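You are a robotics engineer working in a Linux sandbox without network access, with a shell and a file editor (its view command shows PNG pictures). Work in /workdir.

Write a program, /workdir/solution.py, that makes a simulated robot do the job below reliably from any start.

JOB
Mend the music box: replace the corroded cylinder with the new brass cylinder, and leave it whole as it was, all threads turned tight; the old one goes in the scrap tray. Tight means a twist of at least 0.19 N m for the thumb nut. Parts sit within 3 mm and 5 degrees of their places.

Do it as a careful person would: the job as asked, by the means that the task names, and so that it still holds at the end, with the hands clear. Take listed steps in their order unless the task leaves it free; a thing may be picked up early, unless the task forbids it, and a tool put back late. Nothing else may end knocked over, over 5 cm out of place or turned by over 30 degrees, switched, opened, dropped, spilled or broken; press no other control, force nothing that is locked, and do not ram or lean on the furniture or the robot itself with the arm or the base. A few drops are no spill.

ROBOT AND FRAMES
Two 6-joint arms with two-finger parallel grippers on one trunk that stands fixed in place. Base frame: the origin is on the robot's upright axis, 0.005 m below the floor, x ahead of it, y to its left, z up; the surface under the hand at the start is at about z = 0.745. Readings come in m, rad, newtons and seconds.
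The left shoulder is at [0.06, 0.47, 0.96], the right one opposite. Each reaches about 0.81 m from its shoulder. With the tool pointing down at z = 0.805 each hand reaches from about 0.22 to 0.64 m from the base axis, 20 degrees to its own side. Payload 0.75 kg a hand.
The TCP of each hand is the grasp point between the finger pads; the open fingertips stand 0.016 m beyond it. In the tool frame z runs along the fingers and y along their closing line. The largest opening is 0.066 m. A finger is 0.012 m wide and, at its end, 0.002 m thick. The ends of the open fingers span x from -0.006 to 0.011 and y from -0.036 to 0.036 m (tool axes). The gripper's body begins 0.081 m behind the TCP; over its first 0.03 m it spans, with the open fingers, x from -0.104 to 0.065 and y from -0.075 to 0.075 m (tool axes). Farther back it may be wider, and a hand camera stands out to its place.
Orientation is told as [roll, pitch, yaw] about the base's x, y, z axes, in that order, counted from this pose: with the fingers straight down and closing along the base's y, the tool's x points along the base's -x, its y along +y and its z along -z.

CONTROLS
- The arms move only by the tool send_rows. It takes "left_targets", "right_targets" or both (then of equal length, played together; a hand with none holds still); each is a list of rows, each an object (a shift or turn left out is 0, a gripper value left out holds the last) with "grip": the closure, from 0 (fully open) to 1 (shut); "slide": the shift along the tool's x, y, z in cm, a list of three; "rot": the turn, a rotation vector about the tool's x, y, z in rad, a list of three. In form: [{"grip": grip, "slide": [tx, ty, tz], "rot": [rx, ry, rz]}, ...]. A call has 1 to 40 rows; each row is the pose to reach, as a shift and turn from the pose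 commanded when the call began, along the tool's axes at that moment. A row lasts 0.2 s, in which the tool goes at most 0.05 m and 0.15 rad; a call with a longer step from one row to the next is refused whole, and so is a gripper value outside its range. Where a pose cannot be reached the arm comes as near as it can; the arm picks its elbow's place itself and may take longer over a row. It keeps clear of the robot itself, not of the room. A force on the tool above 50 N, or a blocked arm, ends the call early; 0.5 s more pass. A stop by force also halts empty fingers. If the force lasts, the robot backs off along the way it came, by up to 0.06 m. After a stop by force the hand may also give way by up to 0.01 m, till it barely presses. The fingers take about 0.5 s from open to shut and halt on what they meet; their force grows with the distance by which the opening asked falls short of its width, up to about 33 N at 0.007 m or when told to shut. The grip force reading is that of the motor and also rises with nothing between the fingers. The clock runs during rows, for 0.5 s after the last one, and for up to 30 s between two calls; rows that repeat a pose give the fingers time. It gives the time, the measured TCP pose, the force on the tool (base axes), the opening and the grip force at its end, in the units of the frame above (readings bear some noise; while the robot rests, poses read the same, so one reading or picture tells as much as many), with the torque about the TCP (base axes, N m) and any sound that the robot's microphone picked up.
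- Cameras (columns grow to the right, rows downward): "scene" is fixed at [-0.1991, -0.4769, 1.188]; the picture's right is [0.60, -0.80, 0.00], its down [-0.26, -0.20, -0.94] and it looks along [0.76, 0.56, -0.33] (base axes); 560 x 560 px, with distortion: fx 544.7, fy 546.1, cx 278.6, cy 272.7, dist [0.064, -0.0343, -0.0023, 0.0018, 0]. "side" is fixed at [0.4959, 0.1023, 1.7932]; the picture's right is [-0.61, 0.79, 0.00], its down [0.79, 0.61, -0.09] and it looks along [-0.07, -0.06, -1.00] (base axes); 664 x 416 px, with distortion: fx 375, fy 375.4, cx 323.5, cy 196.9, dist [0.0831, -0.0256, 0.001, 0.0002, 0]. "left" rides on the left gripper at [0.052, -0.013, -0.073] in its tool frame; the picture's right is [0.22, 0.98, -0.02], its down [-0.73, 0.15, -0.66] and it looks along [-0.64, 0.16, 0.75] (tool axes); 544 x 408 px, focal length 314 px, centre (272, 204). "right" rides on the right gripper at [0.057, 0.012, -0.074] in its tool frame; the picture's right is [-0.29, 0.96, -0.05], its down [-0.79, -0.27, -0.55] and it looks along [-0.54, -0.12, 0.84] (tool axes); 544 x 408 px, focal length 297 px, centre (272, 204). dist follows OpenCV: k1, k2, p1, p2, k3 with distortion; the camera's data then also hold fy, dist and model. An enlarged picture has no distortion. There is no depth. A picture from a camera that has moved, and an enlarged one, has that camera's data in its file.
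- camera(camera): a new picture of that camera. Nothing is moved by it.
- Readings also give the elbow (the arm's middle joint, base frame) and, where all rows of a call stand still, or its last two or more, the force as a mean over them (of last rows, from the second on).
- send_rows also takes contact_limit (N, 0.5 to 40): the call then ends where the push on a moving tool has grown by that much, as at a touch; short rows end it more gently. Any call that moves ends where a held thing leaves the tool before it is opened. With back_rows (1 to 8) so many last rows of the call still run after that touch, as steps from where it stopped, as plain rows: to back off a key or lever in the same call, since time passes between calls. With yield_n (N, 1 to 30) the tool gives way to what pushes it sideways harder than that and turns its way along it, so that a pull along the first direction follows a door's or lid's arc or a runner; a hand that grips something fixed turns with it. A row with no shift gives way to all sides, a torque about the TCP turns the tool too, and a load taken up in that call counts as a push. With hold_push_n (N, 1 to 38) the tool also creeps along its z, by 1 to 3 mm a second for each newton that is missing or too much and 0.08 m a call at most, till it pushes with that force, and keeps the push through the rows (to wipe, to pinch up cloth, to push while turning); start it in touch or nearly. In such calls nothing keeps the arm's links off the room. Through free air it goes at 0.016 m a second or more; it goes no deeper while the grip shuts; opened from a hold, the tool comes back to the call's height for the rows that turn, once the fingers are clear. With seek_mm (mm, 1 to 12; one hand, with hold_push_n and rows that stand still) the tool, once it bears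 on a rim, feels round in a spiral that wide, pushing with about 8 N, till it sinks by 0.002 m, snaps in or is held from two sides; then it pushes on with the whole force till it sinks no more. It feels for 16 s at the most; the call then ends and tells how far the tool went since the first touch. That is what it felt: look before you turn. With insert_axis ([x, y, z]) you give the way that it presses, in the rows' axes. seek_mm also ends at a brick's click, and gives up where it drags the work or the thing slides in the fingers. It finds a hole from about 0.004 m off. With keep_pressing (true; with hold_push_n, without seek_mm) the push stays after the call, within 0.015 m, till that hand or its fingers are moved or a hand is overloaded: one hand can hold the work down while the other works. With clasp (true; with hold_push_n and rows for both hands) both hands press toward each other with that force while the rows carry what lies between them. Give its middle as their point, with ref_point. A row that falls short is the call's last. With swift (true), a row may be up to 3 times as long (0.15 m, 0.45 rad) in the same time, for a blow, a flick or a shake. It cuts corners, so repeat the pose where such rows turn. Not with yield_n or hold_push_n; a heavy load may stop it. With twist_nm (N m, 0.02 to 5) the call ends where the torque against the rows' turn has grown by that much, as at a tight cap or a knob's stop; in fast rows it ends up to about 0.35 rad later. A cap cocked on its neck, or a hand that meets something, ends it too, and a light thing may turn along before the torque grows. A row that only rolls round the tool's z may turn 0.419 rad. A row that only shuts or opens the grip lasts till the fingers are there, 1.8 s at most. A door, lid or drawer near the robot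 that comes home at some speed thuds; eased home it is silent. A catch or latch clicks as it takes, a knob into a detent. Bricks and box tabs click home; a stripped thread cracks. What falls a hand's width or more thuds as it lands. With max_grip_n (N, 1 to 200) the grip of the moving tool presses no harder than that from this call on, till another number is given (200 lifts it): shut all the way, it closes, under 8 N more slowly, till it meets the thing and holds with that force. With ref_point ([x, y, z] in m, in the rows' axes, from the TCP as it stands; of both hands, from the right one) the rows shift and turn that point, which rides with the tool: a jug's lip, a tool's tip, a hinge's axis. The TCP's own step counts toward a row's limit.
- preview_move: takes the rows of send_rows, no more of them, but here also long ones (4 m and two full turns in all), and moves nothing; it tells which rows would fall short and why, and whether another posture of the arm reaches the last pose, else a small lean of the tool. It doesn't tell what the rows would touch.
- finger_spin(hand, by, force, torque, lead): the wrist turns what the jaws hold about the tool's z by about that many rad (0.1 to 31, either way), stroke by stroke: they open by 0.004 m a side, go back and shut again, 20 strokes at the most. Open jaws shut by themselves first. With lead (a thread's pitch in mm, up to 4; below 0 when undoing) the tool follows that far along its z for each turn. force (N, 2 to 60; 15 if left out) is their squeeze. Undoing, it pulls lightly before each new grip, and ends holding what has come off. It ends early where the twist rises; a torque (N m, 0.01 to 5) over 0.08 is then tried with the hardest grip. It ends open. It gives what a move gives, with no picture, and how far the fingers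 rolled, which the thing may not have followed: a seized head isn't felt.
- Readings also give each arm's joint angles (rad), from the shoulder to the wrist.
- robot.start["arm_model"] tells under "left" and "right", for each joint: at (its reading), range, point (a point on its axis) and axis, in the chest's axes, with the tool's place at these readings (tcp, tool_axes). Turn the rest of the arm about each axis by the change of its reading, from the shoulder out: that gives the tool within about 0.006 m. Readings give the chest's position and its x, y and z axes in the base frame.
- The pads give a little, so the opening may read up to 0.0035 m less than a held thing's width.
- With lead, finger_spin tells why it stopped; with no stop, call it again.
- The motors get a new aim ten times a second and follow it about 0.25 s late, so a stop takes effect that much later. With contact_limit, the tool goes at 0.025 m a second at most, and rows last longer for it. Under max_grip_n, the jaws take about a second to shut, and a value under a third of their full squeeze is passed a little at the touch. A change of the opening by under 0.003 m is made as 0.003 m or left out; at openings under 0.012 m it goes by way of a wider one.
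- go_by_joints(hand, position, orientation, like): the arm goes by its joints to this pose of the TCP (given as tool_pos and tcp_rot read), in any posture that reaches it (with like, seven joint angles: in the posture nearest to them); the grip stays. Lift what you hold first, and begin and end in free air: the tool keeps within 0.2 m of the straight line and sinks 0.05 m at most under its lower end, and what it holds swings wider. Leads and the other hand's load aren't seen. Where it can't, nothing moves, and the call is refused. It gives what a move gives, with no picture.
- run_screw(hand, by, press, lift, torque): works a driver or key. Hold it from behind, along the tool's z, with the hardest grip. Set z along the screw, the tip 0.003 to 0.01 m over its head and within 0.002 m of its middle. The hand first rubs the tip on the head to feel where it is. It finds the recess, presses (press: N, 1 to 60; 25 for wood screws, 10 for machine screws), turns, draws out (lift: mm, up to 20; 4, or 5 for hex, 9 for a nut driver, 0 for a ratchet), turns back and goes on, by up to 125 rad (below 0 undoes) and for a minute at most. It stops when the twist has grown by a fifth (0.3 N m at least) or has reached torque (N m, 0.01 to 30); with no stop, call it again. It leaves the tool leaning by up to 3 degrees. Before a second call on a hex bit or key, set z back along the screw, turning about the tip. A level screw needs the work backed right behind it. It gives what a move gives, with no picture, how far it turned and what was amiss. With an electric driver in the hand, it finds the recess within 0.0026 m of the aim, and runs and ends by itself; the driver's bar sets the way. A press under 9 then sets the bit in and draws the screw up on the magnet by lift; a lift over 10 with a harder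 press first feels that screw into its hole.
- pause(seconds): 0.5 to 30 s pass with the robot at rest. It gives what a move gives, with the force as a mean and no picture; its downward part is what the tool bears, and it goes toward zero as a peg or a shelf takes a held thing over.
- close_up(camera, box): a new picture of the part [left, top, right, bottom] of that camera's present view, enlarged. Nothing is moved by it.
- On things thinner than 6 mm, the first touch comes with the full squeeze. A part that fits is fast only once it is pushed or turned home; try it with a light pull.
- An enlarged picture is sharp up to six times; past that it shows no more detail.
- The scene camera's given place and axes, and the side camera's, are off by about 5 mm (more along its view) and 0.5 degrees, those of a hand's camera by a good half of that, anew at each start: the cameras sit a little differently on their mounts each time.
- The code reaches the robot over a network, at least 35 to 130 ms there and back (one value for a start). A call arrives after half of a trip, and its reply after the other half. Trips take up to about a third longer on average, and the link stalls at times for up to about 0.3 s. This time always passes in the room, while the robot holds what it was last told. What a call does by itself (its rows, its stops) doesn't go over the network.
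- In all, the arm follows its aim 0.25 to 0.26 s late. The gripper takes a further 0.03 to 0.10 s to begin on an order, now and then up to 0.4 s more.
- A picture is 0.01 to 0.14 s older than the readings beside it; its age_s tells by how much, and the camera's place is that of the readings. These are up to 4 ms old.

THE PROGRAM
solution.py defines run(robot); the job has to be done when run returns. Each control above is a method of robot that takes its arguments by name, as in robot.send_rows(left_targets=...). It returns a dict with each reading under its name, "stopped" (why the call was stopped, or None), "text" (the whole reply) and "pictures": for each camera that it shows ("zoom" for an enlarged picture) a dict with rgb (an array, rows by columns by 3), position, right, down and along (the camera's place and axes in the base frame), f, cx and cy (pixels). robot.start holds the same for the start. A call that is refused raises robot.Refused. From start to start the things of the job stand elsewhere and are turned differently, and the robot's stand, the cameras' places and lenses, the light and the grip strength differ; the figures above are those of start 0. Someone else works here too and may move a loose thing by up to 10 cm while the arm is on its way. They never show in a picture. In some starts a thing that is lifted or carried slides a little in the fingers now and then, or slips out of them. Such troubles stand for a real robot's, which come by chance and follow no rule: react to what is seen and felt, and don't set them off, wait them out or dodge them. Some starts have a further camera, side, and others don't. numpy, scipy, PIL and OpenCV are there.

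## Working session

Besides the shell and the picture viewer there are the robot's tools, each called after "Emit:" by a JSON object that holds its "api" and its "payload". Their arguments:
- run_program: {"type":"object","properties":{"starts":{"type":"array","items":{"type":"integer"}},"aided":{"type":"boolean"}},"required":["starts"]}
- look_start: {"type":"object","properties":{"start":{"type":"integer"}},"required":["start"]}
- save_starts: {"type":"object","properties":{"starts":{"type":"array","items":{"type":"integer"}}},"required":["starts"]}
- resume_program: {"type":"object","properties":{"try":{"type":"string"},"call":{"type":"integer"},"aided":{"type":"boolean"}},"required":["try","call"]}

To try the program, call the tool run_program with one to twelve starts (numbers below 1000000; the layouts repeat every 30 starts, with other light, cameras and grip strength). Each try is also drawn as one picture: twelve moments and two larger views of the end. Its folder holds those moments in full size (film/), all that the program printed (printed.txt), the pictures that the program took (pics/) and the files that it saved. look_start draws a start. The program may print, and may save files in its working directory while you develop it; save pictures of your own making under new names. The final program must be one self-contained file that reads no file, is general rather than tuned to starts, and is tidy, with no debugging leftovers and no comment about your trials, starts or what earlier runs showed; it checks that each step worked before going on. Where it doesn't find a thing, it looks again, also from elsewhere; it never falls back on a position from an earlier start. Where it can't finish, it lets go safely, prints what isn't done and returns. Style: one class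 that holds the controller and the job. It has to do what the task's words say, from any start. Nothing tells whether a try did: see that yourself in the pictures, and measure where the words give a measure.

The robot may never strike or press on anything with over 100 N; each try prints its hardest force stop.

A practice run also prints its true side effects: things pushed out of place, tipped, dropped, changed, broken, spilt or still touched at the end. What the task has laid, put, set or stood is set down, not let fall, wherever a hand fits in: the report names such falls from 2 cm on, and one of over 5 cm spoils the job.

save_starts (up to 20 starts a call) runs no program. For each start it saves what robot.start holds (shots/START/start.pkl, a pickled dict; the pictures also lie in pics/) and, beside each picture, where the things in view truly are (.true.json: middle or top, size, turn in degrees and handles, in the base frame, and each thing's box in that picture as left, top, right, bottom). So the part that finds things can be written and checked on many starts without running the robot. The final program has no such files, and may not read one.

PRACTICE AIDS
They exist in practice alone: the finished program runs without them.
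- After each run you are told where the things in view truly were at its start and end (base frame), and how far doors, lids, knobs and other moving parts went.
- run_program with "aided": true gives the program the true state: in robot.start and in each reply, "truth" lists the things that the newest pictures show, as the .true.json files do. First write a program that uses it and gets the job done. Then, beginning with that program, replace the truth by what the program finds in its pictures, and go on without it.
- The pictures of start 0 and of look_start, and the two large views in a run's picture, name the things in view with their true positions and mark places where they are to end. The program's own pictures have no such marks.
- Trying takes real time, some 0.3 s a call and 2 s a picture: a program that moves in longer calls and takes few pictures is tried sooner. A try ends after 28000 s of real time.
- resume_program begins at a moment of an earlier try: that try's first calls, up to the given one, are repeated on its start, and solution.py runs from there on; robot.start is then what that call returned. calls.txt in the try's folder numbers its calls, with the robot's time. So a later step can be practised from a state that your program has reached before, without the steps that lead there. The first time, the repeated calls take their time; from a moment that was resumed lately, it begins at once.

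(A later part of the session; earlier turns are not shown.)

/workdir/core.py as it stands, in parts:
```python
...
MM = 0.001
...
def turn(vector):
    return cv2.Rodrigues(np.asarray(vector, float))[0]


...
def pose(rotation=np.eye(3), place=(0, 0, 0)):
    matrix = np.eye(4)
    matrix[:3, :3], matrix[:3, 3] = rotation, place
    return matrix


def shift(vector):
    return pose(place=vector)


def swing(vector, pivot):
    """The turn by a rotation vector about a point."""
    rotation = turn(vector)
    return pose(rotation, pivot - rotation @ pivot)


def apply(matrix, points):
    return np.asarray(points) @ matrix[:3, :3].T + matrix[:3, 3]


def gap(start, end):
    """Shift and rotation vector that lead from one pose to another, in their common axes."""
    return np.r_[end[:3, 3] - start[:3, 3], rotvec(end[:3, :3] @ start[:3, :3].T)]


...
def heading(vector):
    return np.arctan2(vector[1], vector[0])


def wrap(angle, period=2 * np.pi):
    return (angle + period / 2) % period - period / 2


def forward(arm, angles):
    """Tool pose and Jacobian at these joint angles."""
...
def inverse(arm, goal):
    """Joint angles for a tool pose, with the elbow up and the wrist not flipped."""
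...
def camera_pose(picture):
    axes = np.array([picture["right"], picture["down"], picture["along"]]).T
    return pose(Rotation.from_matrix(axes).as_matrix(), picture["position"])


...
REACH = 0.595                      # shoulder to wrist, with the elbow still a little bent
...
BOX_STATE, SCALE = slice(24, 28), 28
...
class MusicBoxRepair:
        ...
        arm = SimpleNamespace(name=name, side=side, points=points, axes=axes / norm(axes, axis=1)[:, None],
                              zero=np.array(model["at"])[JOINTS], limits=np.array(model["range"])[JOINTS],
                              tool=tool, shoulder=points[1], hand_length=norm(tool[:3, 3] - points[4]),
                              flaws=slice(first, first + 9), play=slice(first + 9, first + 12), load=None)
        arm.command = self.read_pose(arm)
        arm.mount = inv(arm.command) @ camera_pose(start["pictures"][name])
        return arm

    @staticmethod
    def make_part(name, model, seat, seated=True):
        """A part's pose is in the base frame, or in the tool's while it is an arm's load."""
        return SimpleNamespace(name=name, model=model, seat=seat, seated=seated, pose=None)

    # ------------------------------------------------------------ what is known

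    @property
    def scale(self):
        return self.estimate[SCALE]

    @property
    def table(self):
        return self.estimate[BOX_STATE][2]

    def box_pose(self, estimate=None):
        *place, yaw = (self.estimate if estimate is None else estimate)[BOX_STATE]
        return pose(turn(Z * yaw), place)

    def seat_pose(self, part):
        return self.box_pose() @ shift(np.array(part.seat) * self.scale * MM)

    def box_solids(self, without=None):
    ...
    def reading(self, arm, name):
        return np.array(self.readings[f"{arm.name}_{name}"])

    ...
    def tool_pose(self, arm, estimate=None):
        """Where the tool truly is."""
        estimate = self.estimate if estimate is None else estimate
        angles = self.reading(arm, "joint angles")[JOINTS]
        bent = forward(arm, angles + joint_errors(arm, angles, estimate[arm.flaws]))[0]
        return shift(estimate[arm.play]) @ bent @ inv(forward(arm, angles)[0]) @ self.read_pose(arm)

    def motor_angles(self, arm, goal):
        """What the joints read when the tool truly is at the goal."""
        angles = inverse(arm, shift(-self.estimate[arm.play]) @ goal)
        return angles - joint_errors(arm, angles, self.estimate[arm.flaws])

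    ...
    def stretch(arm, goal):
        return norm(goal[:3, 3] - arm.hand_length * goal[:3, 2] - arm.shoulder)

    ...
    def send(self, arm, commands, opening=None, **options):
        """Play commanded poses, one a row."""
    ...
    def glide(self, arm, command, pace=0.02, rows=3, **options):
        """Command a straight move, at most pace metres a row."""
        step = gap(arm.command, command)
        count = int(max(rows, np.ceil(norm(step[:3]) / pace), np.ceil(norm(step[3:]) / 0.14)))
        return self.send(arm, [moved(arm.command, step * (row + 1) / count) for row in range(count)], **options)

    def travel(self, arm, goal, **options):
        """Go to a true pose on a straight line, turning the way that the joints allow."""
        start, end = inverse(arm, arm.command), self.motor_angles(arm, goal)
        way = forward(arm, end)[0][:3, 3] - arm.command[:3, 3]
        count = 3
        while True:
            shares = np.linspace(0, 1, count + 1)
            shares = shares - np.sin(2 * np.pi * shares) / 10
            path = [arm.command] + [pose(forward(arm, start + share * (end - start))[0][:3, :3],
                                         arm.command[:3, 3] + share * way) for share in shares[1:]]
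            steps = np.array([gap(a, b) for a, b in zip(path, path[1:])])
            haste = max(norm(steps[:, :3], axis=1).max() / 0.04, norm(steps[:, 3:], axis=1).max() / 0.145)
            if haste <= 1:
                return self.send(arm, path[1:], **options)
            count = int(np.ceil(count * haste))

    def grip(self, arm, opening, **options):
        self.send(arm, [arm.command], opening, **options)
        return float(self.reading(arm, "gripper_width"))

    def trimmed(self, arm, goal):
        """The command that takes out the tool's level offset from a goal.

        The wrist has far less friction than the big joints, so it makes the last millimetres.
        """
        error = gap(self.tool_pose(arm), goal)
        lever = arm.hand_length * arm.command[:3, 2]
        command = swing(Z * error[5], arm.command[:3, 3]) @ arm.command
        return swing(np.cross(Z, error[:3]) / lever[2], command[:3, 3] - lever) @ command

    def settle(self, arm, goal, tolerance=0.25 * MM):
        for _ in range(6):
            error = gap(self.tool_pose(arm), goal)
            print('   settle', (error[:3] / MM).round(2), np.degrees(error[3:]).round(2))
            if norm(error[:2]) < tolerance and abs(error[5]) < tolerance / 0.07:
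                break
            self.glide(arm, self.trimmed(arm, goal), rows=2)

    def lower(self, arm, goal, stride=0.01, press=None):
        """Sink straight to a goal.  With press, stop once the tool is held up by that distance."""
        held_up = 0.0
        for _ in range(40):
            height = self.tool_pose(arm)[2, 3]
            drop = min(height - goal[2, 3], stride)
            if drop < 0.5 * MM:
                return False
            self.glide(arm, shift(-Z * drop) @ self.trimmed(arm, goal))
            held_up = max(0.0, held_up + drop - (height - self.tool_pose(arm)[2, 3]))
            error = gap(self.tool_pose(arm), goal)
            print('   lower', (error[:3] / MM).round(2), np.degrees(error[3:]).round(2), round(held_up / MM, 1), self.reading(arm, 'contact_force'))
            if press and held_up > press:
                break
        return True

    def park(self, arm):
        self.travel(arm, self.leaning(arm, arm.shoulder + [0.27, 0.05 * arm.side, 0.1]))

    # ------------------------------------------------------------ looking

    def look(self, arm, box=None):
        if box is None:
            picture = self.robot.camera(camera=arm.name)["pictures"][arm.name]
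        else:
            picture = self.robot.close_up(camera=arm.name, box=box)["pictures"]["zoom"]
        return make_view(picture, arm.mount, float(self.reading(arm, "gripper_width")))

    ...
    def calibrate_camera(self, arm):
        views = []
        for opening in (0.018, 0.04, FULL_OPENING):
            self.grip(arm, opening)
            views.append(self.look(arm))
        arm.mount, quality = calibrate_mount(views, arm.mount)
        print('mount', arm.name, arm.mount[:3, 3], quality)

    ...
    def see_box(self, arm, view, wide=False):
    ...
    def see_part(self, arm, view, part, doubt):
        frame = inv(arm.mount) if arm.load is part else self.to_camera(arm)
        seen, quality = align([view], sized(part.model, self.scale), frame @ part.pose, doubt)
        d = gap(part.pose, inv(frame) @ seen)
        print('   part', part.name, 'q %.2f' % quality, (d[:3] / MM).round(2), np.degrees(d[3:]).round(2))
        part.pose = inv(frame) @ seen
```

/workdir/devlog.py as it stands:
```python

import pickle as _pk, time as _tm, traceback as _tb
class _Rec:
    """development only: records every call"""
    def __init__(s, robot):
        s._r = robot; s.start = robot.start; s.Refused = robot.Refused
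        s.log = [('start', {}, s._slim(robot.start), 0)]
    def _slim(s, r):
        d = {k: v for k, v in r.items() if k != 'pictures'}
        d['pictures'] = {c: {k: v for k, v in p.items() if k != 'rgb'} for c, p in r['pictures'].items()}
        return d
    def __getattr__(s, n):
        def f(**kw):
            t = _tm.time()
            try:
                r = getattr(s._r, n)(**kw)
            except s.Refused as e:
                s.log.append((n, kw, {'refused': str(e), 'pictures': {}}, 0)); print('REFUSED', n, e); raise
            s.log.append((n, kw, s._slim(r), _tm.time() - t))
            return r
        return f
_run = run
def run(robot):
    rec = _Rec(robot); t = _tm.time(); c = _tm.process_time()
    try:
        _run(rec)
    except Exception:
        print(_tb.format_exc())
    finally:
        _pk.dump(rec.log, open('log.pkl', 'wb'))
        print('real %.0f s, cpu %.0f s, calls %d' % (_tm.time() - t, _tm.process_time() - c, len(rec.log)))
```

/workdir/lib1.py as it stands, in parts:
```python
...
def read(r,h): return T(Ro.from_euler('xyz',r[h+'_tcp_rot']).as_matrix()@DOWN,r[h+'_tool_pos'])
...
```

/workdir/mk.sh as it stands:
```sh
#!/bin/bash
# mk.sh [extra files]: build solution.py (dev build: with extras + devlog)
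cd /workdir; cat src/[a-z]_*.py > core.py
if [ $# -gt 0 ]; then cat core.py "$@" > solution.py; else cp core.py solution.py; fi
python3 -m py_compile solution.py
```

View /workdir/v/a.png

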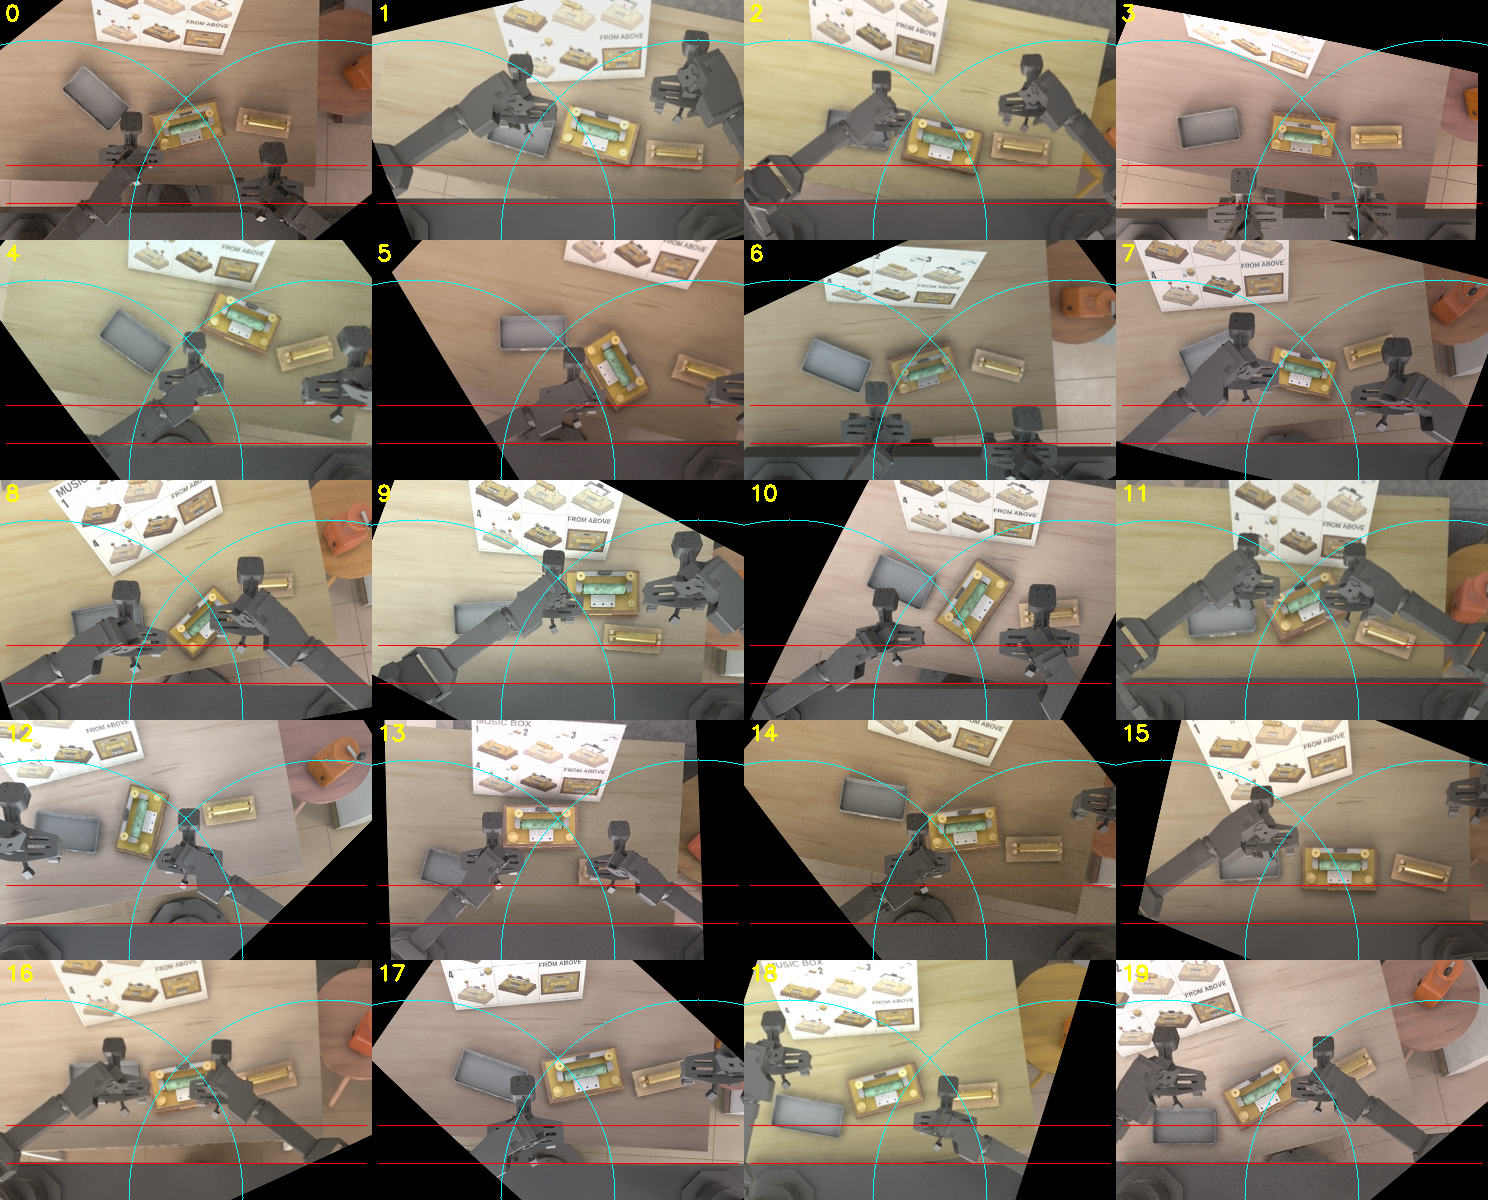

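```bash
cd /workdir
python3 - <<'E'
s=open('src/c_ctrl.py').read()
a=s.index("    def trimmed(self");b=s.index("    def park(self")
s=s[:a]+'''    def trimmed(self, arm, goal):
        """The command that takes out the tool's level offset from a goal.

        The wrist has far less friction than the big joints, so it makes the last millimetres.
        """
        error = gap(self.tool_pose(arm), goal)
        lever = arm.hand_length * arm.command[:3, 2]
        command = swing(Z * error[5], arm.command[:3, 3]) @ arm.command
        return swing(0.8 * np.cross(Z, error[:3]) / lever[2], command[:3, 3] - lever) @ command

    def settle(self, arm, goal, tolerance=0.5 * MM):
        for n in range(10):
            error = gap(self.tool_pose(arm), goal)
            if norm(error[:2]) < tolerance and abs(error[5]) < tolerance / 0.07:
                break
            self.glide(arm, self.trimmed(arm, goal))
        print('   settle', n, (error[:3] / MM).round(2), np.degrees(error[3:]).round(2))  # DBG

    def height(self, arm):
        return self.tool_pose(arm)[2, 3]

    def take_slack(self, arm, way):
        """Turn the shoulder's aim up (1) or down (-1) until the joint breaks loose."""
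        start = self.height(arm)
        for n in range(12):
            self.glide(arm, swing(0.004 * way * self.lift_axis(arm, arm.command), arm.shoulder) @ arm.command, rows=2)
            if way * (self.height(arm) - start) > 0.7 * MM:
                break
        print('   slack', n, round((self.height(arm) - start) / MM, 1), self.reading(arm, 'contact_force'))  # DBG

    def lower(self, arm, goal, stride=0.008, press=0.012):
        """Sink straight to a goal, or until the tool is held up by press metres.  True if it is."""
        held_up = 0.0
        while held_up < press:
            height = self.height(arm)
            drop = min(height - goal[2, 3], stride)
            if drop < 0.7 * MM:
                return False
            self.glide(arm, shift(-Z * drop) @ self.trimmed(arm, goal))
            held_up = max(0.0, held_up + drop - (height - self.height(arm)))
            error = gap(self.tool_pose(arm), goal)  # DBG
            print('   lower', (error[:3] / MM).round(2), np.degrees(error[3:]).round(2), round(held_up / MM, 1), self.reading(arm, 'contact_force'))  # DBG
        return True

    def rise(self, arm, height):
        """Go straight up."""
        goal = shift(Z * height) @ self.tool_pose(arm)
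        self.take_slack(arm, 1)
        for _ in range(12):
            lack = goal[2, 3] - self.height(arm)
            if lack < 1 * MM:
                break
            self.glide(arm, self.reachable(arm, shift(Z * min(lack, 0.007)) @ self.trimmed(arm, goal), 0.602))
            error = gap(self.tool_pose(arm), goal)  # DBG
            print('   rise', (error[:3] / MM).round(2), np.degrees(error[3:]).round(2), self.reading(arm, 'contact_force'))  # DBG

'''+s[b:]
s=s.replace('''    @staticmethod
    def leaning(''','''    @staticmethod
    def lift_axis(arm, goal):
        axis = np.cross(goal[:3, 3] - arm.shoulder, Z)
        return axis / norm(axis)

    def reachable(self, arm, goal, reach=REACH):
        """The goal, leant about the TCP as far as the arm needs to get there."""
        for _ in range(200):
            if self.stretch(arm, goal) <= reach:
                break
            goal = swing(0.005 * self.lift_axis(arm, goal), goal[:3, 3]) @ goal
        return goal

    @staticmethod
    def leaning(''')
s=s.replace("start, end = inverse(arm, arm.command), self.motor_angles(arm, goal)","start, end = inverse(arm, arm.command), self.motor_angles(arm, self.reachable(arm, goal))")
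s=s.replace('''[pose(forward(arm, start + share * (end - start))[0][:3, :3],
                                         arm.command[:3, 3] + share * way) for share in shares[1:]]''','''[self.reachable(arm, pose(forward(arm, start + share * (end - start))[0][:3, :3],
                                         arm.command[:3, 3] + share * way), 0.602) for share in shares[1:]]''')
open('src/c_ctrl.py','w').write(s)
E
cat > e4.py <<'E'

np.set_printoptions(precision=4,suppress=True,linewidth=200)
def run(robot):
    j=MusicBoxRepair(robot)
    def tr():
        T=robot.camera(camera='side')['truth']
        return [(t['name'][:5],t['centre'],t['yaw'],t['tilt']) for t in T if t['name'] in('music box','thumb nut')]
    def zoom(p):
        sc=robot.start['pictures']['scene'];q=apply(inv(camera_pose(sc)),p+Z*.012);u=q[:2]/q[2]*sc['f']+[sc['cx'],sc['cy']]
        robot.close_up(camera='scene',box=[int(x) for x in(*(u-30),*(u+30))])
    b=[t for t in robot.start['truth'] if t['name']=='music box'][0]
    j.estimate[BOX_STATE]=[*b['centre'][:2],b['foot_top_z'][0],np.radians(b['yaw'])];print(j.estimate[24:],b['size'][0]/.24)
    j.park(j.left);a=j.right
    nut=min(j.nuts,key=lambda n:norm(j.seat_pose(n)[:3,3]-a.shoulder))
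    p=j.seat_pose(nut)[:3,3]
    j.travel(a,j.leaning(a,p+[-.05,-.02,.15],.1));j.calibrate_camera(a);j.see_box(a,j.look(a),True)
    for d,l,s in(([-.05,0,.08],.1,-.6),([-.02,-.02,.08],.2,.7)):
        j.travel(a,j.leaning(a,p+d,l,s));j.see_box(a,j.look(a),True)
    S=np.pi/2
    def goal(s): return j.leaning(a,nut.pose[:3,3]+Z*(.008*j.scale+.0135),0,s)
    def see():
        j.covariance[BOX_STATE,BOX_STATE]+=np.diag(np.square([.002,.002,0,.02]))
        v=j.look(a);j.see_box(a,v);j.see_part(a,v,nut,[.005]*3+[.001]*3)
        print('  nut in box',((inv(j.seat_pose(nut))@nut.pose)[:3,3]/MM).round(2))
    def roll(by,dz=0,step=.14,**o):
        n=int(np.ceil(abs(by)/step));c=a.command
        return j.send(a,[shift(Z*dz*(i+1)/n)@c@pose(turn(-Z*by*(i+1)/n)) for i in range(n)],**o)
    def st(): return 'tq %s f %s w %.1f q6 %.3f z %.1f'%(j.reading(a,'wrist_torque'),j.reading(a,'contact_force'),j.reading(a,'gripper_width')/MM,j.reading(a,'joint angles')[6],j.height(a)/MM)
    nut.pose=j.seat_pose(nut)
    j.travel(a,shift(Z*.04)@goal(-S),opening=.045)
    j.lower(a,shift(Z*.022)@goal(-S));see();j.lower(a,goal(-S));see();print(tr())
    for i in range(14):
        j.settle(a,goal(-S));j.grip(a,0)
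        if i==0:
            for k in range(10): roll(.012,step=.005);print('  loosen',st())
            roll(2*S-.12,.5*MM)
        else: roll(2*S,.5*MM)
        print('stroke',i,st());j.grip(a,.038);roll(-2*S,step=.4);see();print(tr())
    zoom(p)
    j.settle(a,goal(-S));j.grip(a,0);roll(S)
    nut.pose=inv(j.tool_pose(a))@nut.pose;a.load=nut
    j.rise(a,.006);print(tr());zoom(p)
    j.rise(a,.012);print(tr());zoom(p)
    v=j.look(a);nut.seated=False;j.see_box(a,v);j.see_part(a,v,nut,[.003]*3+[.05]*3)
    g=lambda h:shift(j.seat_pose(nut)[:3,3]+Z*h-(j.tool_pose(a)@nut.pose)[:3,3])@j.tool_pose(a)
    j.take_slack(a,-1);j.lower(a,g(.017));G=g(-.003);j.settle(a,G,.3*MM);zoom(p);j.lower(a,G,.002,.005);print(tr());zoom(p)
    nut.pose=j.tool_pose(a)@nut.pose;a.load=None;nut.pose[:3,:3]=np.eye(3)
    roll(-S,-.3*MM);print(st(),tr())
    for i in range(16):
        j.grip(a,.038);roll(S-wrap(heading(j.tool_pose(a)[:3,1])-heading(goal(0)[:3,1])),step=.4);see();print(tr())
        j.settle(a,goal(S));j.grip(a,0,max_grip_n=10);ok=roll(-2*S,-.5*MM,twist_nm=.1);print('stroke',i,st())
        if not ok:break
    j.grip(a,.038);roll(.5);print(tr());j.grip(a,0,max_grip_n=200)
    for k in range(50):
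        roll(-.015,step=.005);print('  tighten',st())
        if k%5==4:print(tr())
        if abs(j.reading(a,'wrist_torque')[2])>.45:break
    j.grip(a,.038);print(tr());see();j.rise(a,.04);zoom(p)
E
./mk.sh e4.py devlog.py
```

```text
(no output)
```

Emit:
{"api": "run_program", "payload": {"starts": [1,3,5], "aided": true}}

```text
start 1: the program ran to its end; ended at 696 s after 495 calls; force stops 0; side effects: none; picture: runs/006_start1/film.png
truly, at the start (base frame, m): music box middle [0.39, -0.132, 0.777], turned -105.0 degrees; brass cylinder middle [0.33, -0.38, 0.766], turned -94.0 degrees; bearing bridge middle [0.408, -0.137, 0.815], turned -105.0 degrees; thumb nut middle [0.436, -0.068, 0.819], turned 46.0 degrees; thumb nut middle [0.397, -0.211, 0.819], turned -23.0 degrees; corroded cylinder middle [0.39, -0.132, 0.8], turned -105.0 degrees; scrap top [0.402, 0.121, 0.734], turned -107.0 degrees; scrap tray middle [0.402, 0.121, 0.744], turned -107.0 degrees; cylinder holder middle [0.33, -0.38, 0.751], turned -94.0 degrees; music box leaflet middle [0.674, -0.068, 0.863], turned -87.0 degrees
truly, at the end (base frame, m): music box middle [0.361, -0.092, 0.777], turned -117.0 degrees; brass cylinder middle [0.33, -0.38, 0.766], turned -94.0 degrees; bearing bridge middle [0.378, -0.099, 0.815], turned -117.0 degrees; thumb nut middle [0.42, -0.038, 0.819], turned 34.0 degrees; thumb nut middle [0.352, -0.171, 0.825], turned 51.0 degrees; corroded cylinder middle [0.361, -0.092, 0.8], turned -117.0 degrees; scrap top [0.407, 0.14, 0.734], turned -109.0 degrees; cylinder holder middle [0.33, -0.38, 0.751], turned -94.0 degrees; music box leaflet middle [0.674, -0.068, 0.863], turned -87.0 degrees; scrap tray middle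 [0.407, 0.14, 0.744], turned -109.0 degrees
39 z 812.5
  tighten tq [-0.08  0.13 -0.04] f [-1.3 -0.6  1.4] w 0.0 q6 1.567 z 812.7
  tighten tq [-0.15  0.14  0.07] f [ 0.  -0.3  1.8] w 0.0 q6 1.571 z 812.8
[('music', [0.361, -0.092, 0.777], -117.0, 0), ('thumb', [0.42, -0.038, 0.819], 34.0, 0), ('thumb', [0.352, -0.171, 0.825], 51.0, 0)]
  tighten tq [-0.08  0.2  -0.03] f [1.6 1.6 1.4] w 0.0 q6 1.593 z 812.6
  tighten tq [-0.01  0.1  -0.02] f [-3.  -1.5  1.5] w 0.0 q6 1.607 z 812.6
  tighten tq [-0.14  0.1   0.04] f [-0.4  0.   1.4] w 0.0 q6 1.616 z 812.6
  tighten tq [ 0.08  0.   -0.03] f [1.2 0.8 0.2] w 0.0 q6 1.635 z 812.6
  tighten tq [ 0.12 -0.04 -0.02] f [-1.6 -1.3  0.1] w 0.0 q6 1.655 z 812.6
[('music', [0.361, -0.092, 0.777], -117.0, 0), ('thumb', [0.42, -0.038, 0.819], 34.0, 0), ('thumb', [0.352, -0.171, 0.825], 51.0, 0)]
  tighten tq [ 0.03  0.05 -0.03] f [1.3 0.2 1.1] w 0.0 q6 1.665 z 812.6
  tighten tq [-0.03  0.12 -0.03] f [1.5 1.4 1.5] w 0.0 q6 1.691 z 812.6
  tighten tq [ 0.08 -0.19  0.1 ] f [-3.8 -3.5 -0.4] w 0.0 q6 1.691 z 812.7
  tighten tq [-0.19  0.09  0.03] f [-2.7 -2.   2.3] w 0.0 q6 1.702 z 812.7
  tighten tq [-0.21  0.14  0.04] f [ 0.3 -0.4  1.5] w 0.0 q6 1.723 z 812.7
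[('music', [0.361, -0.092, 0.777], -117.0, 0), ('thumb', [0.42, -0.038, 0.819], 34.0, 0), ('thumb', [0.352, -0.171, 0.825], 51.0, 0)]
  tighten tq [ 0.08 -0.04  0.02] f [-1.5 -0.7  1.1] w 0.0 q6 1.744 z 812.5
  tighten tq [ 0.02  0.1  -0.03] f [2.1 2.  0. ] w 0.0 q6 1.759 z 812.5
  tighten tq [-0.2   0.09  0.05] f [2.4 3.3 0.7] w 0.0 q6 1.763 z 812.4
  tighten tq [ 0.08 -0.2   0.06] f [-3.6 -2.2  0.8] w 0.0 q6 1.784 z 812.5
  tighten tq [-0.01  0.11 -0.03] f [-2.  -0.6  2.2] w 0.0 q6 1.803 z 812.6
[('music', [0.361, -0.092, 0.777], -117.0, 0), ('thumb', [0.42, -0.038, 0.819], 34.0, 0), ('thumb', [0.352, -0.171, 0.825], 51.0, 0)]
[('music', [0.361, -0.092, 0.777], -117.0, 0), ('thumb', [0.42, -0.038, 0.819], 34.0, 0), ('thumb', [0.352, -0.171, 0.825], 51.0, 0)]
   box q 0.06 n 295
   part thumb nut q 0.09 [-1.82  0.64  0.05] [-0.  0.  0.]
  nut in box [-0.29 13.04  9.76]
   slack 5 1.0 [ 3.9  3.3 -3.6]
   rise [ 0.1   0.6  34.05] [0.18 0.06 0.31] [ 0.5  1.3 -4.7]
   rise [ 1.07 -0.47 26.38] [-0.04 -0.27 -0.35] [ 1.6  1.5 -4.8]
   rise [ 0.25 -0.72 19.09] [-0.11  0.06 -0.3 ] [ 0.5  0.6 -4.9]
   rise [ 0.11 -0.46 12.69] [-0.21  0.19 -0.05] [ 0.4  1.7 -4.2]
   rise [-0.01 -0.12  6.12] [-0.12  0.22  0.02] [ 1.4  1.1 -4.6]
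   rise [-0.21  1.29 -0.08] [ 0.39  0.27 -0.13] [ 1.1  0.7 -5.4]
real 643 s, cpu 9 s, calls 496

start 3: the program ran to its end; ended at 718 s after 528 calls; force stops 0; side effects: the hand isn't clear of mb nut1; picture: runs/006_start3/film.png
truly, at the start (base frame, m): music box middle [0.412, -0.003, 0.777], turned -97.0 degrees; brass cylinder middle [0.4, -0.248, 0.767], turned 91.0 degrees; bearing bridge middle [0.429, -0.006, 0.81], turned -97.0 degrees; thumb nut middle [0.445, 0.059, 0.814], turned -97.0 degrees; thumb nut middle [0.429, -0.072, 0.815], turned -116.0 degrees; corroded cylinder middle [0.412, -0.003, 0.797], turned -97.0 degrees; scrap top [0.433, 0.304, 0.739], turned -81.0 degrees; cylinder holder middle [0.4, -0.248, 0.753], turned -89.0 degrees; scrap tray middle [0.433, 0.304, 0.749], turned -81.0 degrees
truly, at the end (base frame, m): music box middle [0.521, 0.016, 0.777], turned -135.0 degrees; brass cylinder middle [0.4, -0.248, 0.767], turned 91.0 degrees; bearing bridge middle [0.533, 0.004, 0.81], turned -135.0 degrees; thumb nut middle [0.586, 0.045, 0.814], turned -135.0 degrees; thumb nut middle [0.492, -0.049, 0.818], turned -123.0 degrees; corroded cylinder middle [0.52, 0.016, 0.797], turned -135.0 degrees; scrap top [0.433, 0.304, 0.739], turned -81.0 degrees; cylinder holder middle [0.4, -0.248, 0.753], turned -89.0 degrees; music box leaflet middle [0.773, 0.143, 0.867], turned -106.0 degrees; scrap tray middle [0.433, 0.304, 0.749], turned -81.0 degrees
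ghten tq [ 0.09 -0.08  0.03] f [-3.7 -3.3 -0.4] w 0.0 q6 1.620 z 800.8
  tighten tq [ 0.1  -0.12  0.05] f [-3.1 -3.3  1.4] w 0.0 q6 1.634 z 800.8
[('music', [0.521, 0.016, 0.777], -135.0, 0), ('thumb', [0.586, 0.045, 0.814], -135.0, 0), ('thumb', [0.492, -0.049, 0.818], -123.0, 0)]
  tighten tq [ 0.08 -0.15  0.08] f [-3.  -3.3  0.4] w 0.0 q6 1.649 z 800.8
  tighten tq [ 0.1  -0.13  0.08] f [-3.5 -3.3  0.8] w 0.0 q6 1.667 z 800.8
  tighten tq [ 0.09 -0.15  0.05] f [-7.7 -8.8  1.3] w 0.0 q6 1.681 z 800.9
  tighten tq [ 0.06 -0.1   0.04] f [-6.3 -6.4  0.9] w 0.0 q6 1.688 z 801.5
  tighten tq [-0.11  0.02  0.03] f [-1.4 -1.4  0.7] w 0.0 q6 1.705 z 801.5
[('music', [0.521, 0.016, 0.777], -135.0, 0), ('thumb', [0.586, 0.045, 0.814], -135.0, 0), ('thumb', [0.492, -0.049, 0.818], -123.0, 0)]
  tighten tq [-0.03 -0.02  0.01] f [-2.8 -3.4  2.2] w 0.0 q6 1.723 z 801.5
  tighten tq [-0.03 -0.04  0.03] f [-2.  -3.3  1.2] w 0.0 q6 1.740 z 801.5
  tighten tq [ 0.07 -0.13  0.03] f [-5.5 -6.5  0.8] w 0.0 q6 1.754 z 801.5
  tighten tq [-0.14  0.09  0.02] f [2.7 2.6 1.4] w 0.0 q6 1.772 z 801.5
  tighten tq [-0.12  0.04  0.02] f [4.1 4.7 0.6] w 0.0 q6 1.780 z 801.3
[('music', [0.521, 0.016, 0.777], -135.0, 0), ('thumb', [0.586, 0.045, 0.814], -135.0, 0), ('thumb', [0.492, -0.049, 0.818], -123.0, 0)]
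  tighten tq [-0.01  0.04  0.03] f [2.2 3.1 1.6] w 0.0 q6 1.799 z 801.1
  tighten tq [ 0.   -0.06  0.06] f [-0.6 -1.1  0.6] w 0.0 q6 1.813 z 801.1
  tighten tq [ 0.05 -0.1   0.05] f [-5.7 -6.1  1.5] w 0.0 q6 1.826 z 801.1
  tighten tq [ 0.04 -0.08  0.06] f [-7.4 -7.7  1.7] w 0.0 q6 1.838 z 801.1
  tighten tq [-0.2   0.07  0.03] f [3.5 4.4 1.4] w 0.0 q6 1.859 z 801.1
[('music', [0.521, 0.016, 0.777], -135.0, 0), ('thumb', [0.586, 0.045, 0.814], -135.0, 0), ('thumb', [0.492, -0.049, 0.818], -123.0, 0)]
[('music', [0.521, 0.016, 0.777], -135.0, 0), ('thumb', [0.586, 0.045, 0.814], -135.0, 0), ('thumb', [0.492, -0.049, 0.818], -123.0, 0)]
   box q 0.03 n 251
   part thumb nut q 0.02 [-0.16  0.04 -0.5 ] [ 0.  0. -0.]
  nut in box [ 1.86 19.93  5.81]
   slack 6 0.9 [ 6.4  7.6 -4.2]
   rise [ 1.3   1.65 34.83] [ 0.31 -0.28  0.3 ] [ 2.7  3.5 -4.6]
   rise [ 0.28  0.38 27.8 ] [ 0.15 -0.04  0.08] [ 1.6  1.  -4.9]
   rise [-0.96 -1.85 19.31] [-0.47  0.39 -0.51] [ 4.8  6.1 -4.3]
   rise [ 0.57  0.5  14.9 ] [ 0.17 -0.08 -0.3 ] [ 0.3  1.4 -5.2]
   rise [0.06 0.34 7.89] [0.11 0.19 0.28] [ 3.2  2.2 -4.7]
   rise [-0.17  0.3   0.08] [0.17 0.09 0.38] [ 2.7  1.6 -5.4]
real 607 s, cpu 8 s, calls 529

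start 5: the program ran to its end; ended at 384 s after 295 calls; force stops 0; side effects: none; picture: runs/006_start5/film.png
truly, at the start (base frame, m): music box middle [0.408, -0.18, 0.779], turned -150.0 degrees; brass cylinder middle [0.396, -0.471, 0.768], turned -108.0 degrees; bearing bridge middle [0.418, -0.196, 0.815], turned -150.0 degrees; thumb nut middle [0.484, -0.167, 0.821], turned 62.0 degrees; thumb nut middle [0.36, -0.24, 0.821], turned 67.0 degrees; corroded cylinder middle [0.408, -0.18, 0.801], turned -150.0 degrees; scrap top [0.53, 0.084, 0.738], turned -89.0 degrees; scrap tray middle [0.53, 0.084, 0.748], turned -89.0 degrees; cylinder holder middle [0.396, -0.471, 0.754], turned -108.0 degrees
truly, at the end (base frame, m): music box middle [0.404, -0.183, 0.779], turned -150.0 degrees; brass cylinder middle [0.396, -0.471, 0.768], turned -108.0 degrees; bearing bridge middle [0.414, -0.199, 0.815], turned -150.0 degrees; thumb nut middle [0.48, -0.172, 0.821], turned 62.0 degrees; thumb nut middle [0.492, -0.382, 0.744], turned 16.0 degrees; corroded cylinder middle [0.405, -0.183, 0.801], turned -150.0 degrees; scrap top [0.53, 0.084, 0.738], turned -89.0 degrees; cylinder holder middle [0.396, -0.472, 0.754], turned -109.0 degrees; scrap tray middle [0.53, 0.084, 0.748], turned -89.0 degrees
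0.0 q6 -0.229 z 835.4
[('music', [0.404, -0.183, 0.779], -150.0, 0), ('thumb', [0.48, -0.172, 0.821], 62.0, 0), ('thumb', [0.492, -0.382, 0.744], 16.0, 180)]
  tighten tq [ 0.07 -0.05 -0.03] f [-2.8 -2.7 -0.5] w 0.0 q6 -0.213 z 835.4
  tighten tq [-0.01  0.11 -0.04] f [1.  0.3 0.6] w 0.0 q6 -0.192 z 835.4
  tighten tq [ 0.09 -0.19  0.07] f [-2.4 -2.4 -0.9] w 0.0 q6 -0.182 z 835.4
  tighten tq [ 0.01  0.06 -0.03] f [ 0.9 -0.5 -0.3] w 0.0 q6 -0.162 z 835.4
  tighten tq [ 0.01  0.07 -0.07] f [-0.2 -0.4 -0.4] w 0.0 q6 -0.152 z 835.4
[('music', [0.404, -0.183, 0.779], -150.0, 0), ('thumb', [0.48, -0.172, 0.821], 62.0, 0), ('thumb', [0.492, -0.382, 0.744], 16.0, 180)]
  tighten tq [-0.01  0.1  -0.03] f [ 0.4  0.5 -0.5] w 0.0 q6 -0.129 z 835.4
  tighten tq [ 0.04 -0.05 -0.01] f [-0.4  0.1 -0.1] w 0.0 q6 -0.120 z 835.4
  tighten tq [ 0.09 -0.1  -0.01] f [-0.1 -0.9  1.3] w 0.0 q6 -0.105 z 835.4
  tighten tq [ 0.17 -0.08 -0.03] f [-0.9 -1.5 -0.2] w 0.0 q6 -0.093 z 835.4
  tighten tq [ 0.15 -0.08 -0.04] f [ 0.5 -0.3  0.9] w 0.0 q6 -0.066 z 835.4
[('music', [0.404, -0.183, 0.779], -150.0, 0), ('thumb', [0.48, -0.172, 0.821], 62.0, 0), ('thumb', [0.492, -0.382, 0.744], 16.0, 180)]
  tighten tq [ 0.04  0.06 -0.01] f [-3.3 -2.1 -0.2] w 0.0 q6 -0.059 z 835.6
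  tighten tq [ 0.05 -0.04 -0.05] f [-2.1 -2.3 -0.6] w 0.0 q6 -0.042 z 835.6
  tighten tq [ 0.06 -0.19  0.07] f [-1.  -1.8 -1.5] w 0.0 q6 -0.031 z 835.6
  tighten tq [ 0.02  0.02 -0.02] f [0.6 0.4 0.1] w 0.0 q6 -0.012 z 835.6
  tighten tq [ 0.17 -0.1   0.  ] f [-3.5 -2.7  0.7] w 0.0 q6 -0.002 z 835.6
[('music', [0.404, -0.183, 0.779], -150.0, 0), ('thumb', [0.48, -0.172, 0.821], 62.0, 0), ('thumb', [0.492, -0.382, 0.744], 16.0, 180)]
[('music', [0.404, -0.183, 0.779], -150.0, 0), ('thumb', [0.48, -0.172, 0.821], 62.0, 0), ('thumb', [0.492, -0.382, 0.744], 16.0, 180)]
   box q 0.59 n 645
   learn right [-0.5 -0.1 -0.2] [ 0.51  0.36 -0.38] chi 1.5 [ 0.3978 -0.1714  0.7354 -2.6111  1.0153]
   part thumb nut q 0.16 [ 0.86  1.42 -0.03] [0. 0. 0.]
  nut in box [-2.31  2.73 18.51]
   slack 5 1.8 [ 0.7  1.3 -5.6]
   rise [ 0.81  0.95 30.52] [-0.02  0.2  -0.06] [ 0.2 -0.3 -4.8]
   rise [ 0.28 -0.79 23.81] [-0.44  0.36 -0.08] [ 1.1  0.7 -4.9]
   rise [ 0.19  0.54 17.72] [-0.06  0.31 -0.15] [ 0.3  0.9 -6. ]
   rise [-0.6  -0.09 10.71] [ 0.    0.36 -0.2 ] [ 0.4  0.5 -4.7]
   rise [ 0.17 -0.17  3.39] [-0.11  0.25  0.03] [ 1.4  0.6 -5.6]
   rise [ 0.53 -0.31 -0.43] [-0.12  0.23  0.  ] [ 1.   0.5 -4.4]
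real 457 s, cpu 5 s, calls 296
```

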